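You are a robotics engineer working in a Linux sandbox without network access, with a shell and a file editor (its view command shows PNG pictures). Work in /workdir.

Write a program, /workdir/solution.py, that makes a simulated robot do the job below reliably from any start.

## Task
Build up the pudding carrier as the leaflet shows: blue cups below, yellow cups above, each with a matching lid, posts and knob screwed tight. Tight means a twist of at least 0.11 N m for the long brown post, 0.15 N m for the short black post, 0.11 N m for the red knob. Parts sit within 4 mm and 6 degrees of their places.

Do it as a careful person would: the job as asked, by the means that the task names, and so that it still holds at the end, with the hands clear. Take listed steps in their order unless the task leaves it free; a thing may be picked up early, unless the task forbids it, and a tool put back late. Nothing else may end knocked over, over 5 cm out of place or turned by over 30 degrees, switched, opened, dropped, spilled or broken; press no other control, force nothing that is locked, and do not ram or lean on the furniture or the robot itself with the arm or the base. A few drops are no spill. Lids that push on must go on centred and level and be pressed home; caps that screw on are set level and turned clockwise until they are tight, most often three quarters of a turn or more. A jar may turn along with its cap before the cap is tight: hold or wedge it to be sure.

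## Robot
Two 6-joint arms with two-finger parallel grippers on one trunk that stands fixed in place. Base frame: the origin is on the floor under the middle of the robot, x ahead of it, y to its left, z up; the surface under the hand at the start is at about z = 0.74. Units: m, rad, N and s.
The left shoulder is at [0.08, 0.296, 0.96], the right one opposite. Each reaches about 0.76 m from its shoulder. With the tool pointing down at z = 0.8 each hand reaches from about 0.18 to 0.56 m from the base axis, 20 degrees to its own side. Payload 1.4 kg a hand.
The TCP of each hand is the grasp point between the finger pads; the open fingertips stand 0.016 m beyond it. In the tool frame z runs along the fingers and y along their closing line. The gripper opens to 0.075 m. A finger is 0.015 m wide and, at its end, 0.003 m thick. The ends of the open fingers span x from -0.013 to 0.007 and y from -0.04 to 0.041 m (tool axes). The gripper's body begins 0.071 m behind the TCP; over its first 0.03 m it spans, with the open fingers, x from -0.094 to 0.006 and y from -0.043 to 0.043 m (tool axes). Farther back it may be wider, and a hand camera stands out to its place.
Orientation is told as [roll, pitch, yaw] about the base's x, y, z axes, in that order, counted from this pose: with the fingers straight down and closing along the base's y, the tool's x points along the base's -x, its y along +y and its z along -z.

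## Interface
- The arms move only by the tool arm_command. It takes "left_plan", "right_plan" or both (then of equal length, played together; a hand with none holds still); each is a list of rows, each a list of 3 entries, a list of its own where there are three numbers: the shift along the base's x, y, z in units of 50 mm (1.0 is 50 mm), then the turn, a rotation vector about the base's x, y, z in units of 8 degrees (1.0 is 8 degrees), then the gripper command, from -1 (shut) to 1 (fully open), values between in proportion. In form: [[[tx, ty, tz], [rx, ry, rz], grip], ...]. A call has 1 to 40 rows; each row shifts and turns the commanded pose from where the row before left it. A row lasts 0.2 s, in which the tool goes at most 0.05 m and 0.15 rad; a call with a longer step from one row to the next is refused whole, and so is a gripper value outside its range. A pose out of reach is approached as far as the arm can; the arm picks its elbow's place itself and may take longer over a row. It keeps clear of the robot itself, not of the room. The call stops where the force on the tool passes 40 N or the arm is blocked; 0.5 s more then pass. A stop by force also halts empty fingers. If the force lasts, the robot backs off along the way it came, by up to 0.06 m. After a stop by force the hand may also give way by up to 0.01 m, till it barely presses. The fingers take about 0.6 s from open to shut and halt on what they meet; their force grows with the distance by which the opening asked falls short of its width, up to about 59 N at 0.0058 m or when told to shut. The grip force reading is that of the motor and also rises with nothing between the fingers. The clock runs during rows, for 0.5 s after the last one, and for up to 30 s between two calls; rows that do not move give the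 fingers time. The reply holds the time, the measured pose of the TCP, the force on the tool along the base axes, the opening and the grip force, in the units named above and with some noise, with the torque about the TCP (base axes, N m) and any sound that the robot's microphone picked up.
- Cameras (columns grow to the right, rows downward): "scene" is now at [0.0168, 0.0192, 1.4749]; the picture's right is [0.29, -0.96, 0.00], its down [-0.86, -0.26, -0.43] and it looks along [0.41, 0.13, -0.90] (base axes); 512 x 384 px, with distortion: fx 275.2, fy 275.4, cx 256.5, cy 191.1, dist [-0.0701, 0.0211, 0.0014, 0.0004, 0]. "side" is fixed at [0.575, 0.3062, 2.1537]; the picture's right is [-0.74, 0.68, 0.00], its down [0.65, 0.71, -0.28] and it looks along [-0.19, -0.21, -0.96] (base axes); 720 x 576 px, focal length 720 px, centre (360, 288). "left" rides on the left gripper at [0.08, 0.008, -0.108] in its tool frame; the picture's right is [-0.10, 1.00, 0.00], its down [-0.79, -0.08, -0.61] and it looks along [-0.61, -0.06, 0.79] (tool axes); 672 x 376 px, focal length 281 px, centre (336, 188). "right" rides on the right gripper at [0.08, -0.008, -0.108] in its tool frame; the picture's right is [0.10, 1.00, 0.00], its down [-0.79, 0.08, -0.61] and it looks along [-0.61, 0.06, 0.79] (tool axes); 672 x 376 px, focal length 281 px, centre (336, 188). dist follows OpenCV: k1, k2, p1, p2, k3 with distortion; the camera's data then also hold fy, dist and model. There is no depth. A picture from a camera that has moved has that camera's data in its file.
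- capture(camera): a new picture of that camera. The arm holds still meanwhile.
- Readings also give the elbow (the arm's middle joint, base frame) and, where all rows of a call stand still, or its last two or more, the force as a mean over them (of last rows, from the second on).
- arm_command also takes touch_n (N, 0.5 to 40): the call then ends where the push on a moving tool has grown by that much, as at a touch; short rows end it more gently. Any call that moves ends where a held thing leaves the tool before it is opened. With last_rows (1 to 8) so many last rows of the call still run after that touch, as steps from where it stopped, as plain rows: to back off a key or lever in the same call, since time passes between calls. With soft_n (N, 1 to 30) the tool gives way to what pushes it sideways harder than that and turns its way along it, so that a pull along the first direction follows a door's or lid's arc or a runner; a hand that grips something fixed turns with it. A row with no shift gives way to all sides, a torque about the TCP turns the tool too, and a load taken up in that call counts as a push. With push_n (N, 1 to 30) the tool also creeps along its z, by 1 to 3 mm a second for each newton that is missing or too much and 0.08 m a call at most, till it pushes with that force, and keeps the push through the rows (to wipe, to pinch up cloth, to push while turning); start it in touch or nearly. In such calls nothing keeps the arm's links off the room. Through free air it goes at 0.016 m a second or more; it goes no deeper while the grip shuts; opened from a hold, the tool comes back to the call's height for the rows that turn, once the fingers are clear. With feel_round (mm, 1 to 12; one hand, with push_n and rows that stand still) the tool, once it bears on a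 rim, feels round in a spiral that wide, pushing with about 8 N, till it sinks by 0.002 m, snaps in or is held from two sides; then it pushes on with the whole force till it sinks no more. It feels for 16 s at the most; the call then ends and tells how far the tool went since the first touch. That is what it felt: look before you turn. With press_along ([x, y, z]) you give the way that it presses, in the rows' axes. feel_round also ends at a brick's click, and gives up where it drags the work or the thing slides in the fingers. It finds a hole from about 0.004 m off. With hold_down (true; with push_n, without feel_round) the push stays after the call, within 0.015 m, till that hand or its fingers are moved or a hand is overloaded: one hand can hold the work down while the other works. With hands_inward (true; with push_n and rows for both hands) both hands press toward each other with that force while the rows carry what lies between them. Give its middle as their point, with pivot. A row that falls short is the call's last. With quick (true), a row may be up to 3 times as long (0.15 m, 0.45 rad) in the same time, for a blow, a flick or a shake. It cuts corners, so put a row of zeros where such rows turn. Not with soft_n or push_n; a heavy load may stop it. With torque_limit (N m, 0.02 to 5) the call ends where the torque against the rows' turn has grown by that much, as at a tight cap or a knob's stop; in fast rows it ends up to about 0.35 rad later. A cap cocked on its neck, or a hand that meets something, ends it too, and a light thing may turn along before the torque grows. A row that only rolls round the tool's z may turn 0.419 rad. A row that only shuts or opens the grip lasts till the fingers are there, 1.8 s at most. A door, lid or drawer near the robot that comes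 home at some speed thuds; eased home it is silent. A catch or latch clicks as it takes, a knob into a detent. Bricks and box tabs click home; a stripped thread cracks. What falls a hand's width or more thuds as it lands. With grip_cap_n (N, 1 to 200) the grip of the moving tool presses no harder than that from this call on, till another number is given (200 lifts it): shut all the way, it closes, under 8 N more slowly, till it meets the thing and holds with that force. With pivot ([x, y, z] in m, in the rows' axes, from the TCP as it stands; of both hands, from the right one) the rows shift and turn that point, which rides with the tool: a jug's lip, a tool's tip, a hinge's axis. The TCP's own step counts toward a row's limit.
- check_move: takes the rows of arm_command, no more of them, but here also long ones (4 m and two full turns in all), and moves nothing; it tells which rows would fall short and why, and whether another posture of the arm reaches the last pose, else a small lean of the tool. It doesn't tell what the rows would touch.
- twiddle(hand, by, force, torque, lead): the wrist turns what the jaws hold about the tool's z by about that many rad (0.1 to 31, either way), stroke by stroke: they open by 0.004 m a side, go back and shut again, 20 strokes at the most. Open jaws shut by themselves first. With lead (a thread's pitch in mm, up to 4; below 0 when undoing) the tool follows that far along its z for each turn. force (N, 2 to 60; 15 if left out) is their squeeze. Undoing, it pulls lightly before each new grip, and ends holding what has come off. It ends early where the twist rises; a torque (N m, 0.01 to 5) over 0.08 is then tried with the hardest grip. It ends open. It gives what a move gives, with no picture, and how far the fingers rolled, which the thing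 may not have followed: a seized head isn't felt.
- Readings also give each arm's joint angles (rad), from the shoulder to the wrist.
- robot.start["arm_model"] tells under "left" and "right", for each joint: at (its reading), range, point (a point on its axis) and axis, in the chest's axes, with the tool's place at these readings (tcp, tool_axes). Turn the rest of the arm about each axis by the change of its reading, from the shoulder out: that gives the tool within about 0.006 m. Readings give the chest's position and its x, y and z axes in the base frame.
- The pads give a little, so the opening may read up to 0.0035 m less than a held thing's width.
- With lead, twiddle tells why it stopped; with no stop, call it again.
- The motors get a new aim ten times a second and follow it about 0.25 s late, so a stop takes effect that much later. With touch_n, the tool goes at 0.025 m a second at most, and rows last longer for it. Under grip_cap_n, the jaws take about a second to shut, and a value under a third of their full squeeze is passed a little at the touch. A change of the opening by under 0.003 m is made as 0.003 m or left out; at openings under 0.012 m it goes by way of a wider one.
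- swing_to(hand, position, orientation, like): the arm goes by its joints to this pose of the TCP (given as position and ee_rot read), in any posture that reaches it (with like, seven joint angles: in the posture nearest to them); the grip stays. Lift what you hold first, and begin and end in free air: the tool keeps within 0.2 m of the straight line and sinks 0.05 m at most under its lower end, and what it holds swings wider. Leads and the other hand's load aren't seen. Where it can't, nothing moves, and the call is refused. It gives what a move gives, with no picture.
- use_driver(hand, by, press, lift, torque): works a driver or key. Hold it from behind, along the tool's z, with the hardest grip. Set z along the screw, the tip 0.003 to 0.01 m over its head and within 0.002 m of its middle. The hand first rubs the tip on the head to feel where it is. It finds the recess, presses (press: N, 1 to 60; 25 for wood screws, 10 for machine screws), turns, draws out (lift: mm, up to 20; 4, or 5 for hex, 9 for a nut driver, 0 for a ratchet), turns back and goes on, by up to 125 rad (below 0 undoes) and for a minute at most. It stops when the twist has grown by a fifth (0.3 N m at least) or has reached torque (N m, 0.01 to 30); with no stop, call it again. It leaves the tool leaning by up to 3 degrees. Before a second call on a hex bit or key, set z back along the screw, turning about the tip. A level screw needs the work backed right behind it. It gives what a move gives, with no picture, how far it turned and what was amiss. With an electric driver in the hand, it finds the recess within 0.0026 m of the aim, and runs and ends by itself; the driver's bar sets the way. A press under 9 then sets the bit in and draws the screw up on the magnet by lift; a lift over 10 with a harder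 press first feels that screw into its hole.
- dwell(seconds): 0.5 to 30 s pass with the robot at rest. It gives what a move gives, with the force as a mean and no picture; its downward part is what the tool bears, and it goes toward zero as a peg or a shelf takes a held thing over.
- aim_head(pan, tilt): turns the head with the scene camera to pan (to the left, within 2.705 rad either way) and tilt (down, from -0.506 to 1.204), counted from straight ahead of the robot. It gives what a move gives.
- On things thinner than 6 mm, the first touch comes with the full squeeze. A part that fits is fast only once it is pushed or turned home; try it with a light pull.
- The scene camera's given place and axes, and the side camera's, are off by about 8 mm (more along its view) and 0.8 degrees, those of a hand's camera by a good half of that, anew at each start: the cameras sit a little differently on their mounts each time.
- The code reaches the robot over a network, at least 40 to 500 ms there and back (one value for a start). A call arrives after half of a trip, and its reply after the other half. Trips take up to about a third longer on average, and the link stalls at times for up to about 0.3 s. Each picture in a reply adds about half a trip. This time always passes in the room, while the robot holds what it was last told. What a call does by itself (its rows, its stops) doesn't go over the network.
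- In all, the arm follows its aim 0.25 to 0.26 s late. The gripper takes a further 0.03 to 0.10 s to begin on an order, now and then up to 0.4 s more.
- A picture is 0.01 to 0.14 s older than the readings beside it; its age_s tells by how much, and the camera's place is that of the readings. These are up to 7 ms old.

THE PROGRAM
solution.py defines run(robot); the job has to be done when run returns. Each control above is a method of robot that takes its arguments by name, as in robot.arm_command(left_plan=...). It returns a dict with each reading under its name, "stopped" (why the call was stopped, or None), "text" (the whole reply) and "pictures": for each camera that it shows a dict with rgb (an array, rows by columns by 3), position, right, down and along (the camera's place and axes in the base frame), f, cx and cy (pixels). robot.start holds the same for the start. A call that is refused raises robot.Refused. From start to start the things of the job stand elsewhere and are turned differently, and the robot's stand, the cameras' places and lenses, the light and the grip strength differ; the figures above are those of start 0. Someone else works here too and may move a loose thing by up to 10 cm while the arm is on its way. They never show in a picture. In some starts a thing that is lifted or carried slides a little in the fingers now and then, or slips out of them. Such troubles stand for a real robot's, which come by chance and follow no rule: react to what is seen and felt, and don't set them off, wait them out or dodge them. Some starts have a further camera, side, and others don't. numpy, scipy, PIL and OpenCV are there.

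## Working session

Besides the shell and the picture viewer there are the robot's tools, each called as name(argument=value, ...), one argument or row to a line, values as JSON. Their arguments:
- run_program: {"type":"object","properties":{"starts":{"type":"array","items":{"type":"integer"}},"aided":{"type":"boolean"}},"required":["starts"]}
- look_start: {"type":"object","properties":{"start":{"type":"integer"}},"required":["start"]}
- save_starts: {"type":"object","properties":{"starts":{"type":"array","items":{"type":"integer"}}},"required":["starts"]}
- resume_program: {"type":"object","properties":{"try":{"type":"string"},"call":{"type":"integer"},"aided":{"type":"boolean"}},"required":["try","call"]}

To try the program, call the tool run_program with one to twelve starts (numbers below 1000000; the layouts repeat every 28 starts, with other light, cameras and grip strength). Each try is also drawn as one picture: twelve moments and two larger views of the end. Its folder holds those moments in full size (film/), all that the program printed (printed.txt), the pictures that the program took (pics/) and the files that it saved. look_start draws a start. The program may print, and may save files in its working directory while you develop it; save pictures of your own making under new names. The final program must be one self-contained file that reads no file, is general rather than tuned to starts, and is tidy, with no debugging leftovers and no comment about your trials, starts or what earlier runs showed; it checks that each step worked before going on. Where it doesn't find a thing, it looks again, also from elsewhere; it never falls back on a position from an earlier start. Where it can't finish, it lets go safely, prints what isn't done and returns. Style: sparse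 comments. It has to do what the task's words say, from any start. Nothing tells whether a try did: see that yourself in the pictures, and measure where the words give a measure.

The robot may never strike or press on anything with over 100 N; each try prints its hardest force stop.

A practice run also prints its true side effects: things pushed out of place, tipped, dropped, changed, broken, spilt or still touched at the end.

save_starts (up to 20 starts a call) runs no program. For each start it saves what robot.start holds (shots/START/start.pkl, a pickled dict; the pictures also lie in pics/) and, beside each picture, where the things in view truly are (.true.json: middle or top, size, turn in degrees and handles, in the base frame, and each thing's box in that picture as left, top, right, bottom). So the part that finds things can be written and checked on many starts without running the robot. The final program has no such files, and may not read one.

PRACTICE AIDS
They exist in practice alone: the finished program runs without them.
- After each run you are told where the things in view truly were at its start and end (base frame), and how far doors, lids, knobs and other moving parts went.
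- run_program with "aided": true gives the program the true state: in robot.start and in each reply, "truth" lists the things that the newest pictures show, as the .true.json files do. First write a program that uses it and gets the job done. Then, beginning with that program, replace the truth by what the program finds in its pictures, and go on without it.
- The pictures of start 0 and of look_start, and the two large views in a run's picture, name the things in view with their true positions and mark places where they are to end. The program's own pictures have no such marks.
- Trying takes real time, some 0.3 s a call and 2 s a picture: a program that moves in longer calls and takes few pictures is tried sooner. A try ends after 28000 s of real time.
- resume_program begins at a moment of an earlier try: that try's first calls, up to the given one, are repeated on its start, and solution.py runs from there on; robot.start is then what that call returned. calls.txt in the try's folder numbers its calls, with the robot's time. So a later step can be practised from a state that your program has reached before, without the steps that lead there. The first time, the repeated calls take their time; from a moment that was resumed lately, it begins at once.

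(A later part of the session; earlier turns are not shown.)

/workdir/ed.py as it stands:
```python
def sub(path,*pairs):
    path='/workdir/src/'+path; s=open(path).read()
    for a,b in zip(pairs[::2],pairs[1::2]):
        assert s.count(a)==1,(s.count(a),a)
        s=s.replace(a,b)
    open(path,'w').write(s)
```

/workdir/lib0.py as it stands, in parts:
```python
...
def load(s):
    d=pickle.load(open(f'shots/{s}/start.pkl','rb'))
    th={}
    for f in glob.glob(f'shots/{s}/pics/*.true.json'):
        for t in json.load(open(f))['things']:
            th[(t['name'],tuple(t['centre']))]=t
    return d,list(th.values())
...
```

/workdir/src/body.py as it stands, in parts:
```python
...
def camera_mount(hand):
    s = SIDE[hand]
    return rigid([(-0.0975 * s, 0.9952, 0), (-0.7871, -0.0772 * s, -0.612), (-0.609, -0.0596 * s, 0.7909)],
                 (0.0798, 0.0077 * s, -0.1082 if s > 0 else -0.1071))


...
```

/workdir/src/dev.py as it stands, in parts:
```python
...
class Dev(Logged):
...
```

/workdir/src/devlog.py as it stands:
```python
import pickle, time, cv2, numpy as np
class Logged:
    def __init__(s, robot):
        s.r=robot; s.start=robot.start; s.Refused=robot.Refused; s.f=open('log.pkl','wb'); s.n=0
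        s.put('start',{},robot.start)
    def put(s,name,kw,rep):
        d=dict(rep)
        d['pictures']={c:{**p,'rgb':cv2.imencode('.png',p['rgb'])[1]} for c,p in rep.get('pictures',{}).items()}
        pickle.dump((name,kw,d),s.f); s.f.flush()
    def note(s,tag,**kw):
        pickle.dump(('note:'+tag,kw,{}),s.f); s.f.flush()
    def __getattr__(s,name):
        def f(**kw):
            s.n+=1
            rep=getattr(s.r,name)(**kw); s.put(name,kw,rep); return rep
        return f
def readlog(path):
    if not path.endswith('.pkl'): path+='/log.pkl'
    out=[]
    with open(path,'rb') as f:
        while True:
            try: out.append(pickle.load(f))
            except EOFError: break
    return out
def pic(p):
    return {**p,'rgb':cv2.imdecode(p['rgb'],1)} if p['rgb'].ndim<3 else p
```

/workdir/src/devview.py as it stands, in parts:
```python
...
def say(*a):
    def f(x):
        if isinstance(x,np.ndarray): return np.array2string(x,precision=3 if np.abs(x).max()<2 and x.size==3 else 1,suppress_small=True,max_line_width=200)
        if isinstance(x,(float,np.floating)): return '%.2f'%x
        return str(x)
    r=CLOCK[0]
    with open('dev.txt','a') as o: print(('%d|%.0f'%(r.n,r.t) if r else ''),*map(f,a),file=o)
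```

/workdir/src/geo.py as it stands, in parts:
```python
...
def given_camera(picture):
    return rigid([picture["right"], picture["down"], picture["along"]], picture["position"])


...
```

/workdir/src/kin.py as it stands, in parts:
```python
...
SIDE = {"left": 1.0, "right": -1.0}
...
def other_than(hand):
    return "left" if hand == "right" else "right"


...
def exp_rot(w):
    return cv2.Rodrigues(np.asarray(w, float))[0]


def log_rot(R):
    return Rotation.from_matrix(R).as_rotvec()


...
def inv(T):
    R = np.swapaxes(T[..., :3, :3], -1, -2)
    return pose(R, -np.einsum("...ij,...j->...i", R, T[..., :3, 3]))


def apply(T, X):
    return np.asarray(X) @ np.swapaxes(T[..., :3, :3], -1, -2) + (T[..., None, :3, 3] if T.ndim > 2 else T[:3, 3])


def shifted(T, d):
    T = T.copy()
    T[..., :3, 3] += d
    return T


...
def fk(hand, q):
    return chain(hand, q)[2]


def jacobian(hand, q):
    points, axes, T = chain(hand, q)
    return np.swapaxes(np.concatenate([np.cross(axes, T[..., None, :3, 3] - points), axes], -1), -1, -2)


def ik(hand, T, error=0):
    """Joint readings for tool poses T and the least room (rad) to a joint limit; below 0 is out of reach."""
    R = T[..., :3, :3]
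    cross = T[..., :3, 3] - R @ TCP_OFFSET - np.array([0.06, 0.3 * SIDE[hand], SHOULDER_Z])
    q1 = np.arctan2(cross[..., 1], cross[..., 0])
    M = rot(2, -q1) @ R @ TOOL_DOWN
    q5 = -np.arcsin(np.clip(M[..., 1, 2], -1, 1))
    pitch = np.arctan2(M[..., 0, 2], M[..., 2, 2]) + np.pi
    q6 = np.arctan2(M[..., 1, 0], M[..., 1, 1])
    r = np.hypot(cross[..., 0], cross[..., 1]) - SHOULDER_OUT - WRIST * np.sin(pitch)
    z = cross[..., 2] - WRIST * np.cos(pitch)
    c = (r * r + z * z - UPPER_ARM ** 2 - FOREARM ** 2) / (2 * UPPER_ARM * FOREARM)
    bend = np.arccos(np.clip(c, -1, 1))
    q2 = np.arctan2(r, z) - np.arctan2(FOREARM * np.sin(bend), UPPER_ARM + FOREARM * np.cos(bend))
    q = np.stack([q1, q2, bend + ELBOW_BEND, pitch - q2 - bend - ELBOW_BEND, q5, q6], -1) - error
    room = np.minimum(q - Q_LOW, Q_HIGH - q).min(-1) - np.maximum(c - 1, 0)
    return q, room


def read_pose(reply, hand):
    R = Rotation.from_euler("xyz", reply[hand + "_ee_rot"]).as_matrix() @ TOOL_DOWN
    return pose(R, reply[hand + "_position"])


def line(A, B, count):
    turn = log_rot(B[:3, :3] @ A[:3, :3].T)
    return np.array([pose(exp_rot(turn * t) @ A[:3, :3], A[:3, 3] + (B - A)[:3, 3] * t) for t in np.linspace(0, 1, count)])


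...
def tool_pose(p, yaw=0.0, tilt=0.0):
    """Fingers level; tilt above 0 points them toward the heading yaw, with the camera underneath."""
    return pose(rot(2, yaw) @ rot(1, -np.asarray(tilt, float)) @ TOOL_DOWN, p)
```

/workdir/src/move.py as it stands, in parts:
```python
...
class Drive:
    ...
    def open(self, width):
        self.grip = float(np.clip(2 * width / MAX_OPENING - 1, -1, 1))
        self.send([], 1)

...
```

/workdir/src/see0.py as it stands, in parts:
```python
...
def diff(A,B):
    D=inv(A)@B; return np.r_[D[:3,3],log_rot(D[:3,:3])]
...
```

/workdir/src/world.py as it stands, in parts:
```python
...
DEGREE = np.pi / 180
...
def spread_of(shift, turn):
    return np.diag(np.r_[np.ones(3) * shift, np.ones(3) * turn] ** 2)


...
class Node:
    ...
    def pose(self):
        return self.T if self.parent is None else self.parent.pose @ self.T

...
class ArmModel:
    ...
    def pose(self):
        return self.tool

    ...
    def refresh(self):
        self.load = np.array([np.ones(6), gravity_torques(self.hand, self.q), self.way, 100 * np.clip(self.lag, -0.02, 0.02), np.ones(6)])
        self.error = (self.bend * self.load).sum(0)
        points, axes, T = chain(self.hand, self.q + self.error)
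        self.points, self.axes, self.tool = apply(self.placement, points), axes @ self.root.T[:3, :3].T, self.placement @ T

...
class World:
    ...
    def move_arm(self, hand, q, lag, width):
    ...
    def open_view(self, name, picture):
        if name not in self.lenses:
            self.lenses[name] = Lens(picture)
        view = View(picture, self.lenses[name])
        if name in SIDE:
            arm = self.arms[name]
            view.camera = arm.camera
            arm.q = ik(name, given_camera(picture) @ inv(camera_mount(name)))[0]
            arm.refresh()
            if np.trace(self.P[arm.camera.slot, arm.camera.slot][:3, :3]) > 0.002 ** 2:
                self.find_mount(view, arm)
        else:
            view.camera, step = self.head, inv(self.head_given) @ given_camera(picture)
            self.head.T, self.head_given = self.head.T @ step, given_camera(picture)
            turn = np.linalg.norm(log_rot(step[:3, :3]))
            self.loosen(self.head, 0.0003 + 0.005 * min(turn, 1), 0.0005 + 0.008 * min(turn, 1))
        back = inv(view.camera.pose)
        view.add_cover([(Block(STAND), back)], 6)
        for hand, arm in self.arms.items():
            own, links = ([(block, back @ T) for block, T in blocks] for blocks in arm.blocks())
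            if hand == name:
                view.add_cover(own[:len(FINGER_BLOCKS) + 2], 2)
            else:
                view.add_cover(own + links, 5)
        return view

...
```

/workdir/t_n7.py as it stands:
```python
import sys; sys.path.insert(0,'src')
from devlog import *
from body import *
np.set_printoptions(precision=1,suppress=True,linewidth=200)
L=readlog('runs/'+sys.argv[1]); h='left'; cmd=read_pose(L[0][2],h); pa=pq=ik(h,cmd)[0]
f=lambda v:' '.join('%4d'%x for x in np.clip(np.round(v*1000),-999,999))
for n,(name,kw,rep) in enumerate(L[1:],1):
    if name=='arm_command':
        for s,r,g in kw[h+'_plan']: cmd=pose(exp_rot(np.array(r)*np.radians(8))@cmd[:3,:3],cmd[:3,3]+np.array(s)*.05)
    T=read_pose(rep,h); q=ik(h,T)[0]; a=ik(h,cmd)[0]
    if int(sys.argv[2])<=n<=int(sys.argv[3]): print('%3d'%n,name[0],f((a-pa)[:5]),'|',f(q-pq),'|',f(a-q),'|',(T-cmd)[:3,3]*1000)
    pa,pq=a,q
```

View /workdir/v/m.png

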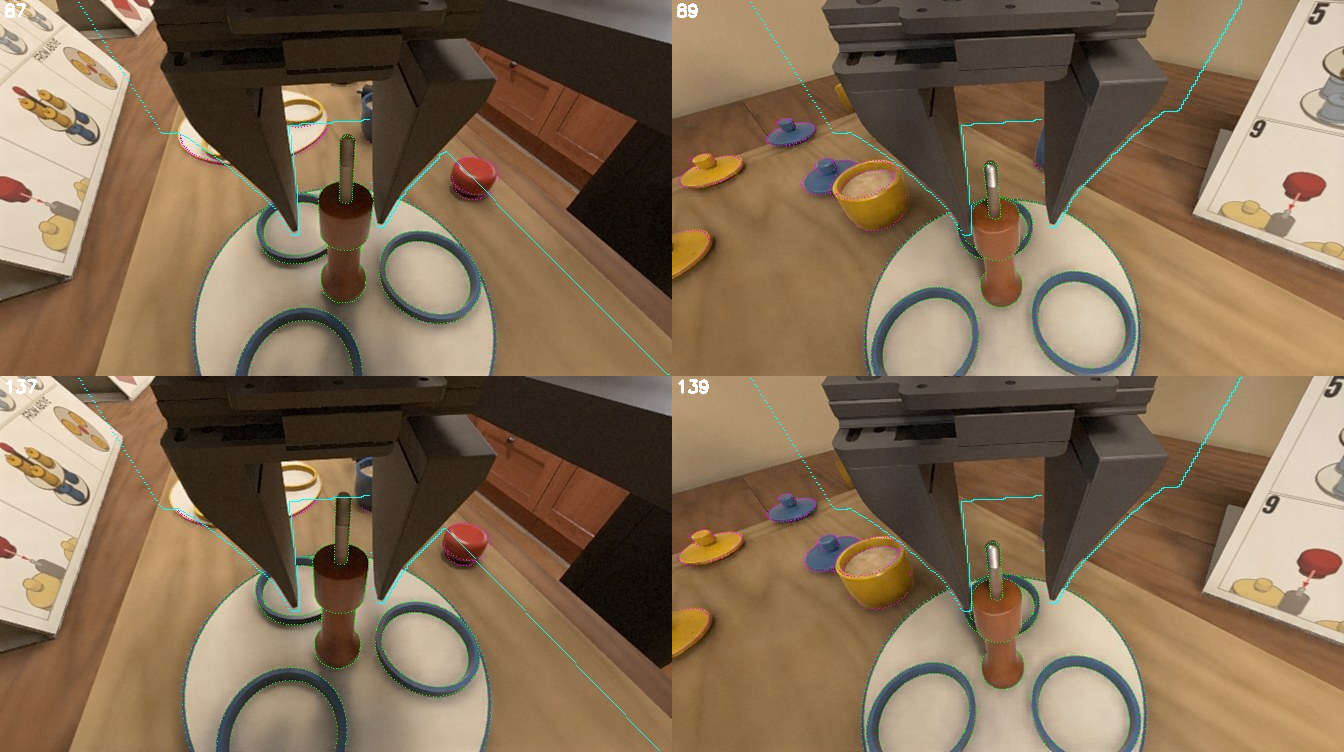

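```bash
cd /workdir
cat > solution.py <<'E'
import sys; sys.path.insert(0,'/workdir/src')
from job import *
from dev import *
def run(robot):
    robot=Dev(robot); h='left'
    cmd=[read_pose(robot.start,h)]
    def play(P):
        P=[cmd[0],*P]
        rows=[[((b-a)[:3,3]/.05).tolist(),(log_rot(b[:3,:3]@a[:3,:3].T)/np.radians(8)).tolist(),1] for a,b in zip(P,P[1:])]
        r=robot.arm_command(left_plan=rows); cmd[0]=P[-1]; return read_pose(r,h)
    def to(T):
        d=np.linalg.norm((T-cmd[0])[:3,3])/.04; a=np.linalg.norm(log_rot(T[:3,:3]@cmd[0][:3,:3].T))/.12
        return play(line(cmd[0],T,int(max(d,a))+2)[1:])
    rng=np.random.default_rng(0)
    for p,yaw,tilt in (((.513,.10,.86),-.43,.28),((.40,.2,.88),.5,.1),((.45,.0,.86),-.9,.7)):
        T=tool_pose(p,yaw,tilt); to(shifted(T,.03*UP)); q=ik(h,T)[0]
        side=np.array([-np.sin(q[0]),np.cos(q[0]),0]); out=np.array([np.cos(q[0]),np.sin(q[0]),0])
        for name,prof in (('12/1',[(24,0),(24,0),(0,0)]),('3 rows',[(24,0),(24,0),(16,0),(8,0),(0,0)]),('side',[(24,6),(24,6),(16,4),(8,2),(0,0)]),('slow',[(24,6),(24,6),(20,5),(16,4),(12,3),(8,2),(4,1),(0,0)]),('long',[(40,10),(40,10),(24,6),(12,3),(4,1),(0,0)]),('fast',[(36,9),(36,9),(18,4.5),(0,0)])):
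            E=[]
            for k in range(7):
                G=shifted(T,rng.normal(0,.0012,3))
                X=play([shifted(G,(u*UP+s*side)/1000) for u,s in prof]); e=(X-G)[:3,3]*1000; E.append([e@out,e@side,e[2]])
            E=np.array(E)[1:]; say(p,name,'mean',E.mean(0).round(1),'sd',E.std(0,ddof=1).round(2))
E
```

```text
(no output)
```

run_program(
  starts=[0],
  aided=true,
)

```text
start 0: the program ran to its end; ended at 211 s after 129 calls; force stops 0; side effects: none; picture: runs/016_start0/film.png
truly, at the start (base frame, m): upper tier middle [0.457, -0.136, 0.764], turned -91.0 degrees; blue pudding cup middle [0.459, 0.25, 0.775], turned -90.0 degrees; blue cup lid middle [0.34, 0.452, 0.767], turned -143.0 degrees; blue pudding cup middle [0.359, 0.337, 0.775], turned -90.0 degrees; blue cup lid middle [0.529, 0.104, 0.763], turned 137.0 degrees; blue pudding cup middle [0.227, 0.008, 0.775], turned 8.0 degrees; blue cup lid middle [0.252, -0.07, 0.767], turned 91.0 degrees; yellow pudding cup middle [0.459, 0.337, 0.775], turned -90.0 degrees; yellow cup lid middle [0.249, 0.265, 0.767], turned -151.0 degrees; yellow pudding cup middle [0.475, 0.437, 0.775], turned 58.0 degrees; yellow cup lid middle [0.23, 0.449, 0.767], turned 139.0 degrees; yellow pudding cup middle [0.35, 0.259, 0.775], turned -56.0 degrees; yellow cup lid middle [0.28, -0.268, 0.767], turned 152.0 degrees; long brown post middle [0.236, 0.167, 0.767], turned 9.0 degrees; short black post middle [0.319, -0.168, 0.766], turned 94.0 degrees; red knob middle [0.334, -0.027, 0.767], turned 175.0 degrees
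truly, at the end (base frame, m): upper tier middle [0.457, -0.136, 0.764], turned -91.0 degrees; blue pudding cup middle [0.459, 0.25, 0.775], turned -90.0 degrees; blue cup lid middle [0.34, 0.452, 0.767], turned -143.0 degrees; blue pudding cup middle [0.359, 0.337, 0.775], turned -90.0 degrees; blue cup lid middle [0.529, 0.104, 0.763], turned 137.0 degrees; blue pudding cup middle [0.227, 0.008, 0.775], turned 8.0 degrees; blue cup lid middle [0.252, -0.07, 0.767], turned 91.0 degrees; yellow pudding cup middle [0.459, 0.337, 0.775], turned -90.0 degrees; yellow cup lid middle [0.249, 0.265, 0.767], turned -151.0 degrees; yellow pudding cup middle [0.475, 0.437, 0.775], turned 58.0 degrees; yellow cup lid middle [0.23, 0.449, 0.767], turned 139.0 degrees; yellow pudding cup middle [0.35, 0.259, 0.775], turned -56.0 degrees; yellow cup lid middle [0.28, -0.268, 0.767], turned 152.0 degrees; long brown post middle [0.236, 0.167, 0.767], turned 9.0 degrees; short black post middle [0.319, -0.168, 0.766], turned 94.0 degrees; red knob middle [0.334, -0.027, 0.767], turned 175.0 degrees
```

```bash
cd /workdir; cat runs/016_start0/dev.txt
```

```text
8|10 (0.513, 0.1, 0.86) 12/1 mean [1.7 0.8 4.6] sd [1.  0.9 3.1]
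15|21 (0.513, 0.1, 0.86) 3 rows mean [0.7 0.6 3.8] sd [0.9 0.3 3. ]
22|32 (0.513, 0.1, 0.86) side mean [-0.   1.9  1.9] sd [1.1 0.5 3.8]
29|48 (0.513, 0.1, 0.86) slow mean [0.5 2.2 2.9] sd [1.1 0.6 3.6]
36|60 (0.513, 0.1, 0.86) long mean [1.2 3.7 3.9] sd [0.3 0.7 2.8]
43|70 (0.513, 0.1, 0.86) fast mean [2.2 4.4 6.7] sd [1.3 0.5 3.2]
51|80 (0.4, 0.2, 0.88) 12/1 mean [3.1 0.6 5.8] sd [0.61 0.43 1.15]
58|92 (0.4, 0.2, 0.88) 3 rows mean [2.3 1.2 5.6] sd [0.64 0.17 0.49]
65|103 (0.4, 0.2, 0.88) side mean [1.4 3.5 5.8] sd [0.44 0.62 0.83]
72|118 (0.4, 0.2, 0.88) slow mean [2.  3.1 5.4] sd [0.59 0.46 1.01]
79|130 (0.4, 0.2, 0.88) long mean [3.  3.1 6.3] sd [0.64 0.51 0.6 ]
86|140 (0.4, 0.2, 0.88) fast mean [3.5 3.1 6.4] sd [0.64 0.66 0.85]
94|152 (0.45, 0.0, 0.86) 12/1 mean [ 5.9  4.4 11.4] sd [0.78 1.25 1.11]
101|163 (0.45, 0.0, 0.86) 3 rows mean [4.1 3.8 9.1] sd [0.45 0.71 0.62]
108|174 (0.45, 0.0, 0.86) side mean [2.9 4.2 9.1] sd [0.34 0.68 0.93]
115|189 (0.45, 0.0, 0.86) slow mean [1.7 3.8 8.4] sd [0.56 0.53 0.99]
122|202 (0.45, 0.0, 0.86) long mean [0.6 3.8 7.8] sd [0.37 0.49 0.71]
129|211 (0.45, 0.0, 0.86) fast mean [0.6 4.4 8.3] sd [0.44 1.04 0.94]
```

```bash
cd /workdir; python3 t_n7.py 016_start0 1 43 | cut -c1-6,64-200;  python3 t_n7.py 016_start0 87 129 | cut -c1-6,64-200 | awk 'NR%2'
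```

```text
  1 a |   -1   11   -6  -11    0   -7 | [-3.1  1.4  3.4]
  2 a |   -1   11    9   -7   -1   -5 | [ 1.7 -0.4  7.5]
  3 a |   -2   10   14   -9    0   -2 | [ 2.7 -0.2  8.4]
  4 a |    1   11   11   -7   -1   -3 | [ 1.8 -1.6  8.1]
  5 a |   -3    0   15   -7    1    1 | [2.7 0.1 3.8]
  6 a |   -3   -6   15  -12    0    0 | [1.2 1.3 1.1]
  7 a |   -2    3    1   -2    0    1 | [0.6 1.1 1.7]
  8 a |   -1    4   11   -6   -1   -3 | [ 1.9 -0.6  4.7]
  9 a |   -1   13    5   -4    0   -1 | [ 1.8 -0.   7.6]
 10 a |   -2    9    4   -5    0    0 | [1.  0.4 5.2]
 11 a |   -2   -1    6   -4    0    1 | [0.9 0.6 1.1]
 12 a |   -2    0    9   -8    0    1 | [0.8 0.6 2.4]
 13 a |    0    8    9   -7   -1   -3 | [ 1.5 -0.5  6. ]
 14 a |   -1    3   -3   -1    0    0 | [-0.5  0.7  0.5]
 15 a |   -1   11   11   -8    0    0 | [ 1.9 -0.1  7.9]
 16 a |    0    8    4   -4   -2    6 | [1.1 0.4 4.9]
 17 a |   -1   -5   13  -11   -1    4 | [0.7 0.7 0.8]
 18 a |   -3    7   10   -7    0    8 | [2.3 1.2 5.9]
 19 a |   -4   -4    1   -2   -1    5 | [ 0.2  2.6 -1.9]
 20 a |   -3   -1   -8    2   -1    4 | [-0.7  2.4 -2.4]
 21 a |   -3   13    2   -6   -1    4 | [1.2 1.6 6.5]
 22 a |   -4    4    2   -5    2    7 | [0.5 1.8 2.3]
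 23 a |   -2    1   15  -12    0    5 | [1.6 0.5 4.2]
 24 a |   -2    9    4   -7   -2    6 | [1.  1.5 5.1]
 25 a |   -5   -7    5   -7   -1    6 | [ 0.3  2.7 -1.9]
 26 a |   -4   11    9   -7    0    6 | [2.3 1.3 7.3]
 27 a |   -5   -3    3   -5    2    6 | [ 0.6  2.6 -0.4]
 28 a |   -2   -1   11   -9    0    6 | [1.1 0.9 2.3]
 29 a |   -5    4   12   -8    0    5 | [2.7 1.7 4.9]
 30 a |   -7    0    7   -6    0    8 | [1.9 3.4 1.8]
 31 a |   -8   10   14  -13    1    9 | [3.1 3.4 8.4]
 32 a |   -6   -1   12   -8    2    7 | [2.3 2.2 2.6]
 33 a |   -9   -3   13   -9    3   10 | [2.8 3.7 1.9]
 34 a |   -6    6    4   -3    3    7 | [2.2 2.2 4.2]
 35 a |   -7   -4   10   -7    2    8 | [2.  2.9 0.7]
 36 a |   -8    6   10   -8    3    9 | [2.8 3.  5.4]
 37 a |   -8    1   10   -6    2    7 | [2.8 3.  3.1]
 38 a |  -10    2    7   -4    3   11 | [3.  4.  2.9]
 39 a |  -10    7   25  -16    3    8 | [ 5.3  2.9 10.1]
 40 a |   -9    9   20  -12    3    8 | [4.7 2.7 9.5]
 41 a |   -7    7    7   -8    2    8 | [1.9 3.1 5.2]
 42 a |   -9    6   24  -15    2   10 | [5. 3. 9.]
 43 a |   -8    1   12   -8    2    7 | [2.9 3.1 3.5]
 87 a |  -12    4    8  -21   -1   -3 | [2.  5.7 2.3]
 89 a |  -12   13   30  -25   -2   -2 | [ 8.3  1.6 13.5]
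 91 a |  -10   10   25  -19    1    4 | [ 7.2  0.9 11.1]
 93 a |  -10    7   26  -15    1    5 | [ 7.8  0.6 10.5]
 95 a |   -9    8   19  -22    3    7 | [4.3 2.1 7.7]
 97 a |   -6    7   28  -25    0    4 | [5.5 0.1 9.8]
 99 a |   -8    5   28  -24    4    9 | [5.9 0.3 8.9]
101 a |  -10    8   19  -18    3    7 | [5.5 1.9 8.2]
103 a |  -12    8   19  -19    9   12 | [5.4 2.4 8.1]
105 a |  -12    9   18  -17   11   12 | [5.3 1.8 8.7]
107 a |   -9   10   20  -22    8   12 | [4.8 1.2 9.2]
109 a |  -11   11   17  -21   10   12 | [4.5 2.1 8.6]
111 a |  -10   14   19  -25    9   11 | [ 4.1  1.9 10.1]
113 a |   -9   15   12  -19    8   12 | [3.3 2.1 8.9]
115 a |  -10   12   12  -19    9   11 | [3.4 2.5 7.7]
117 a |   -8   16   10  -21    8   10 | [2.2 2.  8.6]
119 a |  -11   16   11  -22   10   12 | [2.9 3.  8.7]
121 a |  -10   16    5  -16   10   11 | [2.1 3.1 7.6]
123 a |  -10   16    8  -16    9   11 | [3.2 2.8 8.6]
125 a |  -11   19    4  -12    9   11 | [3.  3.  8.8]
127 a |  -12   16   10  -17    8   10 | [3.8 3.3 9. ]
129 a |   -8   14    8  -15    8    9 | [2.5 1.9 7.8]
```

```bash
cd /workdir; cat > t_n8.py <<'E'
import sys; sys.path.insert(0,'src')
from devlog import *
from body import *
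np.set_printoptions(precision=1,suppress=True,linewidth=200)
L=readlog('runs/016_start0'); h='left'
for dec in (9,3,2):
    cmd=read_pose(L[0][2],h); E=[]
    for n,(name,kw,rep) in enumerate(L[1:],1):
        for s,r,g in kw[h+'_plan']: cmd=pose(exp_rot(np.round(r,dec)*np.radians(8))@cmd[:3,:3],cmd[:3,3]+np.round(s,dec)*.05)
        T=read_pose(rep,h); E.append(np.r_[(T-cmd)[:3,3],log_rot(T[:3,:3]@cmd[:3,:3].T)]*1000)
    E=np.array(E); print(dec); 
    for c in range(3): print(E[1+43*c:43+43*c].reshape(6,7,6).mean(1).T[:3].round(1).tolist())
print(L[5][2]['text'])
E
python3 t_n8.py; head -12 runs/016_start0/calls.txt | cut -c1-300
```

```text
9
[[1.8, 1.0, 0.8, 1.4, 2.5, 3.7], [-0.0, 0.2, 1.5, 1.6, 3.0, 3.1], [5.0, 4.4, 2.3, 3.1, 3.6, 6.2]]
[[3.0, 2.6, 2.2, 2.6, 3.6, 4.1], [-0.2, 0.9, 3.0, 2.4, 2.3, 2.0], [5.7, 5.6, 5.7, 5.5, 6.3, 6.5]]
[[7.1, 5.4, 4.9, 3.8, 2.8, 3.1], [0.6, 0.9, 1.7, 2.1, 2.9, 3.2], [10.9, 8.9, 8.9, 8.4, 7.7, 8.3]]
3
[[1.7, 0.9, 0.6, 1.0, 1.9, 2.9], [-0.2, 0.1, 1.7, 1.6, 2.6, 2.6], [5.2, 4.5, 2.4, 3.2, 3.7, 6.3]]
[[2.2, 1.7, 1.1, 1.9, 3.2, 3.8], [-0.6, 0.5, 2.6, 1.6, 0.9, 0.7], [5.9, 5.8, 5.9, 5.7, 6.6, 6.8]]
[[7.0, 5.2, 4.7, 4.0, 3.6, 4.2], [-0.5, -0.3, 0.6, 0.8, 1.2, 1.6], [11.5, 9.5, 9.5, 9.0, 8.4, 8.9]]
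2
[[0.4, -0.6, 1.3, 5.3, 8.1, 10.7], [-1.8, -1.8, 1.2, 4.8, 7.3, 6.3], [6.3, 6.3, 4.5, 5.5, 5.6, 8.2]]
[[11.7, 10.9, 10.9, 5.7, 1.2, 0.3], [2.4, 3.4, 6.1, 6.8, 8.4, 9.5], [6.7, 6.8, 7.1, 6.9, 7.5, 7.4]]
[[2.5, 1.1, -1.2, -5.6, -9.8, -11.0], [9.9, 9.9, 8.8, 12.1, 17.7, 17.9], [8.8, 6.9, 6.6, 5.7, 4.6, 5.5]]
time_s: 6.7
left_position: [0.5142, 0.0994, 0.8638]
left_ee_rot: [0.0, -0.288, -0.429]
left_force: [3.1, 0.0, 1.7]
left_torque: [0.02, 0.07, 0.02]
left_grip_width: 0.075
left_grip_force: 0.0
left_joint angles: [0.415, 0.857, 0.0, 1.058, 0.939, 1.567, -0.012]
left_elbow: [0.2611, 0.211, 1.133]
right_position: [0.2662, -0.0579, 0.9728]
right_ee_rot: [-0.012, 0.004, 0.002]
right_force: [-0.2, 0.0, 0.3]
right_torque: [0.0, -0.02, -0.02]
right_grip_width: 0.075
right_grip_force: 0.1
right_joint angles: [0.773, 0.302, 0.0, 1.504, 1.346, 1.578, 0.771]
right_elbow: [0.131, -0.2312, 1.2119]
left joints allow a turn about the tool's z of: [2.094, -2.094]
chest position: [0.0001, 0.0, 0.9602]
chest axes: [[1.0, 0.0, 0.0], [0.0, 1.0, 0.0], [0.0, 0.0, 1.0]]
head pan, tilt: [0.297, 1.127]
1 2.0 s arm_command
2 3.2 s arm_command
3 4.4 s arm_command
4 5.6 s arm_command
5 6.7 s arm_command
6 7.9 s arm_command
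7 9.1 s arm_command
8 10.3 s arm_command
9 11.9 s arm_command
10 13.4 s arm_command
11 15.0 s arm_command
12 16.6 s arm_command
```

```bash
cd /workdir; cat > t_n9.py <<'E'
import sys,pickle; sys.path.insert(0,'src')
from body import *
from devlog import *
np.set_printoptions(precision=2,suppress=True,linewidth=200)
def jq(rep,h):
    j=np.array(rep[h+'_joint angles'])[[0,1,3,4,5,6]]; s=SIDE[h]
    return (j-[0,0,0,0,np.pi/2,0])*[-s,1,1,1,s,s]
def res(rep,h):
    A=fk(h,jq(rep,h)); T=read_pose(rep,h); return np.r_[(T-A)[:3,3],log_rot(T[:3,:3]@A[:3,:3].T)]*1000
S=[pickle.load(open('shots/%d/start.pkl'%s,'rb')) for s in range(32)]
print([k for k in S[0]])
C=np.array([s['chest position'] for s in S]); print(C.mean(0)*1000,C.std(0)*1000,np.abs(np.array([s['chest axes'] for s in S])-np.eye(3)).max())
for h in SIDE:
    R=np.array([res(s,h) for s in S]); print(h,R.mean(0),R.std(0))
for run in ('014_start0','014_start18','016_start0'):
    L=readlog('runs/'+run)
    for h in SIDE:
        R=np.array([res(rep,h) for n,kw,rep in L if n=='arm_command' and h+'_plan' in kw])
        if len(R): print(run,h,R.mean(0),R.std(0))
    C=np.array([rep['chest position'] for n,kw,rep in L if n=='arm_command']); print(C.mean(0)*1000,C.std(0)*1000)
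E
python3 t_n9.py
```

```text
['stopped', 'text', 'time_s', 'left_position', 'left_ee_rot', 'left_force', 'left_torque', 'left_grip_width', 'left_grip_force', 'left_joint angles', 'left_elbow', 'right_position', 'right_ee_rot', 'right_force', 'right_torque', 'right_grip_width', 'right_grip_force', 'right_joint angles', 'right_elbow', 'chest position', 'chest axes', 'head pan, tilt', 'pictures', 'arm_model']
[ -0.02   0.01 960.  ] [0.13 0.1  0.11] 0.0004
left [ 0.04  0.09  0.06 -0.1  -0.22  0.2 ] [0.25 0.21 0.25 0.85 1.14 1.39]
right [ 0.03  0.06 -0.08  0.09  0.31  0.14] [0.18 0.21 0.21 0.86 0.93 0.93]
014_start0 left [ 0.05 -0.03 -0.01 -0.06  0.02  0.01] [0.25 0.25 0.24 0.93 1.12 0.88]
014_start0 right [ 0.03 -0.01 -0.05 -0.14  0.13 -0.17] [0.21 0.26 0.25 1.03 1.05 1.18]
[  0.1   0.  960.2] [0.01 0.   0.  ]
014_start18 left [ 0.02 -0.03 -0.03  0.01  0.02 -0.03] [0.26 0.3  0.32 0.89 1.07 1.07]
014_start18 right [ 0.08  0.09  0.04 -0.11 -0.28  0.11] [0.23 0.3  0.28 0.86 0.93 0.95]
[ -0.31  -0.1  959.9 ] [0.03 0.02 0.  ]
016_start0 left [-0.01 -0.06 -0.05  0.02  0.14 -0.18] [0.24 0.28 0.36 0.88 1.06 0.98]
[  0.1   0.  960.2] [0. 0. 0.]
```

```bash
cd /workdir; cat > t_n10.py <<'E'
import sys,pickle; sys.path.insert(0,'src')
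from body import *
from devlog import *
np.set_printoptions(precision=2,suppress=True,linewidth=200)
for run in ('014_start0','014_start18','012_start2','009_start2'):
    L=readlog('runs/'+run)
    for h in SIDE:
        A=[];B=[];last=L[0][2]; first=None
        for name,kw,rep in L:
            if name in('arm_command','aim_head'): last=rep
            if h in rep.get('pictures',{}):
                T=read_pose(last,h); C=given_camera(rep['pictures'][h]); E=T@camera_mount(h); R=T[:3,:3]
                B.append(np.r_[(C-E)[:3,3],log_rot(C[:3,:3]@E[:3,:3].T)]*1000); A.append(R)
        B=np.array(B); A=np.array(A)
        if len(B)<8: continue
        tool=np.c_[np.einsum('nji,nj->ni',A,B[:,:3]),np.einsum('nji,nj->ni',A,B[:,3:])]
        mad=lambda X:1.48*np.median(np.abs(X-np.median(X,0)),0)
        print(run,h,len(B),'base',np.median(B,0),mad(B),'\n     first',B[0],'tool',np.median(tool,0),mad(tool))
E
python3 t_n10.py
```

```text
014_start0 left 70 base [ 0.07  0.07 -0.04  0.53  0.13  0.03] [0.21 0.2  0.16 0.76 0.68 0.61] 
     first [ 0.04 -0.14 -0.12  0.36  0.59  1.05] tool [-0.04  0.11  0.05 -0.37 -0.25 -0.05] [0.18 0.18 0.17 0.66 0.66 0.62]
014_start0 right 13 base [ 0.03 -1.24  0.07  0.54  0.22 -0.06] [0.35 0.31 0.17 0.8  0.61 0.95] 
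     first [-0.44 -0.83  0.2   0.33 -0.51 -0.02] tool [ 0.66 -0.68 -0.45 -0.4  -0.29  0.03] [0.66 0.3  0.39 0.26 0.83 0.41]
014_start18 left 86 base [ 0.2   0.05  0.05 -0.56 -1.94 -1.04] [0.24 0.23 0.2  0.63 0.52 0.95] 
     first [ 0.02 -0.03  0.14 -0.19 -1.8  -0.17] tool [-0.18  0.17  0.03  0.31 -1.57  0.84] [0.28 0.18 0.22 1.48 0.97 0.85]
014_start18 right 15 base [-0.41 -1.23  0.09 -0.43 -2.   -1.21] [0.22 0.3  0.23 0.69 0.6  0.83] 
     first [-0.43 -1.    0.09 -1.09 -2.61 -0.65] tool [ 0.7  -0.95 -0.27  0.37 -1.57  0.69] [0.65 0.26 0.4  1.07 0.67 1.19]
012_start2 left 23 base [0.03 0.04 0.06 0.6  2.24 0.49] [0.24 0.18 0.31 0.49 0.71 0.71] 
     first [-0.25  0.12 -0.11  1.44  1.47 -0.39] tool [-0.16 -0.   -0.02 -1.31  1.47  0.33] [0.4  0.26 0.27 1.37 0.65 1.12]
012_start2 right 12 base [-0.29  1.15 -0.08  0.53  1.79  0.28] [0.41 0.32 0.3  0.74 0.93 0.65] 
     first [-0.41  1.43 -0.23  1.21  1.18  0.81] tool [-0.06  0.93  0.3  -1.03  1.11  0.22] [0.59 0.62 0.23 0.36 1.35 0.75]
009_start2 left 26 base [-0.03 -0.02  0.18  0.63  2.14  0.06] [0.23 0.28 0.17 0.67 0.61 0.94] 
     first [-0.25  0.12 -0.11  1.44  1.47 -0.39] tool [-0.17  0.04 -0.08  0.71  1.83 -0.54] [0.15 0.35 0.21 0.88 0.9  0.88]
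```

```bash
cd /workdir
cat > e1.py <<'E'
from ed import sub
sub('kin.py','''def line(A, B, count):''','''def offset(A, B):
    """The shift and turn from pose A to pose B, in the room's axes."""
    return np.r_[(B - A)[:3, 3], log_rot(B[:3, :3] @ A[:3, :3].T)]


def read_joints(reply, hand):
    """The joint readings, which are coarse, refined by the tool's pose."""
    side, rounding = SIDE[hand], np.repeat([0.00005, 0.0003], 3)
    q = (np.delete(reply[hand + "_joint angles"], 2) - (0, 0, 0, 0, np.pi / 2, 0)) * (-side, 1, 1, 1, side, side)
    J = jacobian(hand, q) / rounding[:, None]
    return q + np.linalg.solve(J.T @ J + np.eye(6) / 0.0006 ** 2, J.T @ (offset(fk(hand, q), read_pose(reply, hand)) / rounding))


def line(A, B, count):''')
sub('world.py','''            arm.q = ik(name, given_camera(picture) @ inv(camera_mount(name)))[0]
            arm.refresh()
''','')
E
python3 e1.py
cat > src/move.py <<'E'
from world import *

MAX_OPENING = 0.075
DEADBAND = np.array([3.6, 13.4, 6.9, 5.7, 5.4, 5.3]) / 1000
SCATTER = np.array([2, 4, 5, 4, 3, 3]) / 1000
JOINT_SETS = [np.flatnonzero(chosen) for chosen in itertools.product((0, 1), repeat=6) if any(chosen)]
BRISK, GENTLE, SLOW = (0.04, 0.135), (0.014, 0.06), (0.005, 0.03)


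class Setback(Exception):
    """A step went wrong; the job looks again and goes on from what it sees."""


class Drive:
    """Moves one arm. aim is where its motors pull to; friction holds each joint within DEADBAND of that."""

    def __init__(self, robot, world, hand):
        self.robot, self.world, self.hand, self.arm = robot, world, hand, world.arms[hand]
        self.aim, self.doubt, self.grip = read_joints(robot.start, hand), spread_of(0.003, 0.008), 1.0
        self.note(robot.start)

    def note(self, reply):
        self.reply, q = reply, read_joints(reply, self.hand)
        self.world.move_arm(self.hand, q, self.aim - q, reply[self.hand + "_grip_width"])

    def send(self, aims, rests=0, touching=False, may_stop=False, **options):
        """Plays a list of aims as rows; gives why it stopped, if it did."""
        aims = np.array([self.aim, *aims] + [[self.aim, *aims][-1]] * rests)
        T, rows = fk(self.hand, aims), []
        for step in np.round([offset(A, B) for A, B in zip(T, T[1:])], 7):
            parts = int(max(np.linalg.norm(step[:3]) / 0.049, np.linalg.norm(step[3:]) / 0.147)) + 1
            rows += [[(step[:3] / 0.05 / parts).tolist(), (step[3:] / DEGREE / 8 / parts).tolist(), self.grip]] * parts
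        for start in range(0, len(rows), 40):
            reply = self.robot.arm_command(**{self.hand + "_plan": rows[start:start + 40]}, **options)
            stopped = reply["stopped"] or next((key for key in reply if "out of reach" in key), None)
            if stopped:
                break
        q = read_joints(reply, self.hand)
        if stopped:
            self.aim, self.doubt = q, spread_of(0.003, 0.012)
        else:
            travel = np.abs(offset(T[0], T[-1]))
            self.aim = aims[-1]
            self.doubt = self.doubt + spread_of(0.0003 + 0.004 * travel[:3].max(), 0.0007 + 0.002 * travel[3:].max())
            if not touching:
                self.correct_aim(q, np.sign(self.aim - aims[max(len(aims) - rests - 4, 0)]))
        self.note(reply)
        other = self.world.arms[other_than(self.hand)]
        self.world.move_arm(other.hand, read_joints(reply, other.hand), other.lag, other.width)
        if stopped and not may_stop:
            raise Setback(f"the {self.hand} arm stopped: {stopped}")
        return stopped

    def correct_aim(self, q, way):
        """The commanded pose is never told, but in free air a joint that has moved trails it by its friction."""
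        moved = (q - self.arm.q) * way > 0.004
        miss, A = q + moved * way * DEADBAND - self.aim, np.linalg.inv(jacobian(self.hand, (q + self.aim) / 2))
        S = A @ self.doubt @ A.T + np.diag(np.where(moved, SCATTER, 2 * DEADBAND) ** 2)
        gain = self.doubt @ A.T @ np.linalg.inv(S)
        step, T = gain @ miss, fk(self.hand, self.aim)
        aim, room = ik(self.hand, pose(exp_rot(step[3:]) @ T[:3, :3], T[:3, 3] + step[:3]))
        if room > 0:
            self.aim, self.doubt = aim, self.doubt - gain @ A @ self.doubt
        self.robot.note("aim", miss=miss, moved=moved, step=step, nis=miss @ np.linalg.solve(S, miss))  #dev

    def aims(self, path, speed, lead):
        """Aims that take the joints along a path with an easy start and end, ahead of it by their friction."""
        T = fk(self.hand, path)
        steps = np.maximum(np.linalg.norm(np.diff(T[:, :3, 3], axis=0), axis=1) / speed[0],
                           np.linalg.norm(log_rot(T[1:, :3, :3] @ T[:-1, :3, :3].swapaxes(1, 2)), axis=1) / speed[1])
        done = np.r_[0, np.cumsum(steps + 1e-9)]
        count = int(done[-1] + 1.5) + (done[-1] > 3)
        pace = np.minimum(1, np.minimum(np.arange(1, count + 1) / 2, np.arange(count, 0, -1) / 2.5))
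        at = np.r_[0, np.cumsum(pace)] / pace.sum() * done[-1]
        qs, out = np.stack([np.interp(at, done, path[:, j]) for j in range(6)], 1), []
        for a, b in zip(qs, qs[1:]):
            lead = np.clip(lead + (b - a) / 0.002 * DEADBAND, -DEADBAND, DEADBAND)
            out.append(b + lead)
        return out

    def follow(self, *paths, speed=BRISK, **options):
        aims = [self.aim]
        for path in paths:
            aims += self.aims(path, speed, np.clip(aims[-1] - path[0], -DEADBAND, DEADBAND))
        return self.send(aims[1:], **options)

    def straight(self, T):
        """Readings along the tool's straight line to T, or None where the arm can't follow it."""
        q, room = self.arm.joints(line(self.arm.tool, T, 12))
        return q if room[1:].min() >= min(room[0], 0.005) else None

    def go(self, T, speed=GENTLE, **options):
        path = self.straight(T)
        if path is None:
            raise Setback(f"the {self.hand} arm can't reach that far")
        return self.follow(path, speed=speed, **options)

    def home_in(self, T, point=(0, 0, 0), within=(0.0015, 0.0015, 0.0015), tries=4):
        """Nudges the arm till a point of the tool is where it would be with the tool at T; gives what is left."""
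        last, scale = np.zeros(6), np.r_[within, 0.025, 0.025, 0.025]
        for attempt in range(tries + 1):
            here = apply(self.arm.tool, point)
            left = np.r_[apply(T, point) - here, offset(self.arm.tool, T)[3:]]
            if attempt == tries or np.linalg.norm((left / scale).reshape(2, 3), axis=1).max() < 1:
                return left[:3]
            if np.linalg.norm(left[:3]) > 0.008 or np.linalg.norm(left[3:]) > 0.05:
                self.go(T)
                continue
            J, before = (np.c_[np.cross(self.arm.axes, here - self.arm.points), self.arm.axes] / scale).T, self.arm.q
            step = self.surest_step(J, left / scale)
            way = np.sign(step)
            aim = np.where(way == 0, self.aim, before + step + way * DEADBAND * 0.9)
            stuck = (way == last) & (way != 0)
            self.send([np.where(stuck, way * np.maximum(way * aim, way * self.aim + np.maximum(np.abs(step), 0.002) * 0.8), aim)])
            self.robot.note("nudge", step=step, got=self.arm.q - before, lead=self.aim - self.arm.q, stuck=stuck, left=left[:3], q=before, within=within, after=apply(T, point) - apply(self.arm.tool, point))  #dev
            last = way * (way * (self.arm.q - before) < 0.4 * np.abs(step))

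    @staticmethod
    def surest_step(J, error):
        """Joints stick and slip, so each one that is moved adds scatter: the step uses as few as pay."""
        best, least = None, np.inf
        for joints in JOINT_SETS:
            A, step = J[:, joints], np.zeros(6)
            step[joints] = np.linalg.solve(A.T @ A + np.eye(len(joints)) / 0.04 ** 2, A.T @ error)
            cost = ((J @ step - error) ** 2).sum() + 0.5 * ((A * SCATTER[joints]) ** 2).sum() + (step ** 2).sum() / 0.04 ** 2
            if cost < least:
                best, least = step, cost
        return best

    @property
    def opening(self):
        return (self.grip + 1) / 2 * MAX_OPENING

    def set_grip(self, grip, rests, **options):
        self.grip, self.doubt = grip, self.doubt + spread_of([0, 0, 0.001], 0)
        self.send([], rests, touching=True, **options)

    def open(self, width):
        self.set_grip(float(np.clip(2 * width / MAX_OPENING - 1, -1, 1)), 1, may_stop=True)

    def close(self, force):
        self.set_grip(-1.0, 2, grip_cap_n=force)
        return self.arm.width
E
cat t_p1.py; cat tools_dump2.py | head -30
```

```text
import sys; sys.path.insert(0,'src')
from plan import *; from devview import *; from lib0 import load
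import time
np.set_printoptions(precision=2,suppress=True,linewidth=200)
LAY=pickle.load(open('v/layouts.pkl','rb'))
def build(s):
    d,truth=load(s); b,L=LAY[s]
    W=World(); feed(W,d)
    def add(n,T): t=Thing(KINDS[n],T,W.allot(np.eye(6)*1e-8)); W.things.append(t); return t
    add('base',pose(None,(*b,BOARD)))
    for n,T in L:
        T=shifted(T,UP*max(0,TABLE-T[2,3]-KINDS[n].shape.lowest(tilt_of(T)))); add(n,T)
    return W,b
def steps_of(b):
    rings=[pose(None,(*(b+c/1000),0)) for c in RING_CENTRES]; tz=0.767+.072
    steps=[('long post',pose(None,(*b,0.767)))]+[('blue cup',shifted(r,0.767*UP)) for r in rings[::-1]]+[('blue lid',shifted(r,(0.767+.036)*UP)) for r in rings[::-1]]+[('tier',pose(None,(*b,tz)))]
    return steps+[('yellow cup',shifted(r,(tz+.003)*UP)) for r in rings[::-1]]+[('yellow lid',shifted(r,(tz+.039)*UP)) for r in rings[::-1]]+[('short post',pose(None,(*b,tz+.02))),('knob',pose(None,(*b,tz+.084)))]
if __name__=='__main__':
  for s in map(int,sys.argv[1:]):
    W,b=build(s); t0=time.time(); P=Planner(W); res=[]
    for n,g in steps_of(b):
        c=[(P.route(t,g),t) for t in W.of(n) if not t.placed]; ok=[x for x in c if x[0]]
        if not ok: t=c[0][1]; res.append(f'{n}:NONE'+'(%.2f,%.2f az%.0f t%.0f)'%(*t.middle[:2],np.degrees(np.arctan2(t.T[1,2],t.T[0,2])),np.degrees(tilt_of(t.T))))
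        else:
            r,t=min(ok,key=lambda x:x[0][0]); G=P.grips[n]; ph=np.degrees(np.arctan2(-G.poses[r[2],0,2,0],-G.poses[r[2],0,2,2]))
            if r[0]>4: res.append(f'{n}:{r[0]:.1f}{r[1][0]}{ph:.0f}'+('' if r[4] is g else f'via{np.degrees(tilt_of(r[4])):.0f}'))
        t.T=g; t.placed=True
    print(s,b,'%.0fs'%(time.time()-t0),' '.join(res),flush=True)
import json,glob,pickle,sys,os
ab={'blue cup lid':'bl','yellow cup lid':'yl','blue pudding cup':'BC','yellow pudding cup':'YC','long brown post':'LONG','short black post':'SHORT','red knob':'knob','upper tier':'tier'}
for s in range(32):
    d=pickle.load(open(f'shots/{s}/start.pkl','rb'))
    th={}
    for f in glob.glob(f'shots/{s}/pics/*.true.json'):
        for t in json.load(open(f))['things']:
            th[(t['name'],tuple(t.get('centre',t.get('top'))))]=t
    out=[]
    for k in sorted(th):
        t=th[k]; c=k[1]
        import math
        r=min(math.hypot(c[0]-.06,c[1]-.3),math.hypot(c[0]-.06,c[1]+.3))
        if t['tilt']>3 or r>0.6 or ab.get(k[0],k[0]) in('LONG','SHORT','tier','knob'): out.append(f"{ab.get(k[0],k[0])}({c[0]:.2f},{c[1]:.2f},{c[2]:.3f})t{t['tilt']}"+(f"R{r:.2f}" if r>.6 else ''))
    print(s,len(th),'side' in d['pictures'],' '.join(out))
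```

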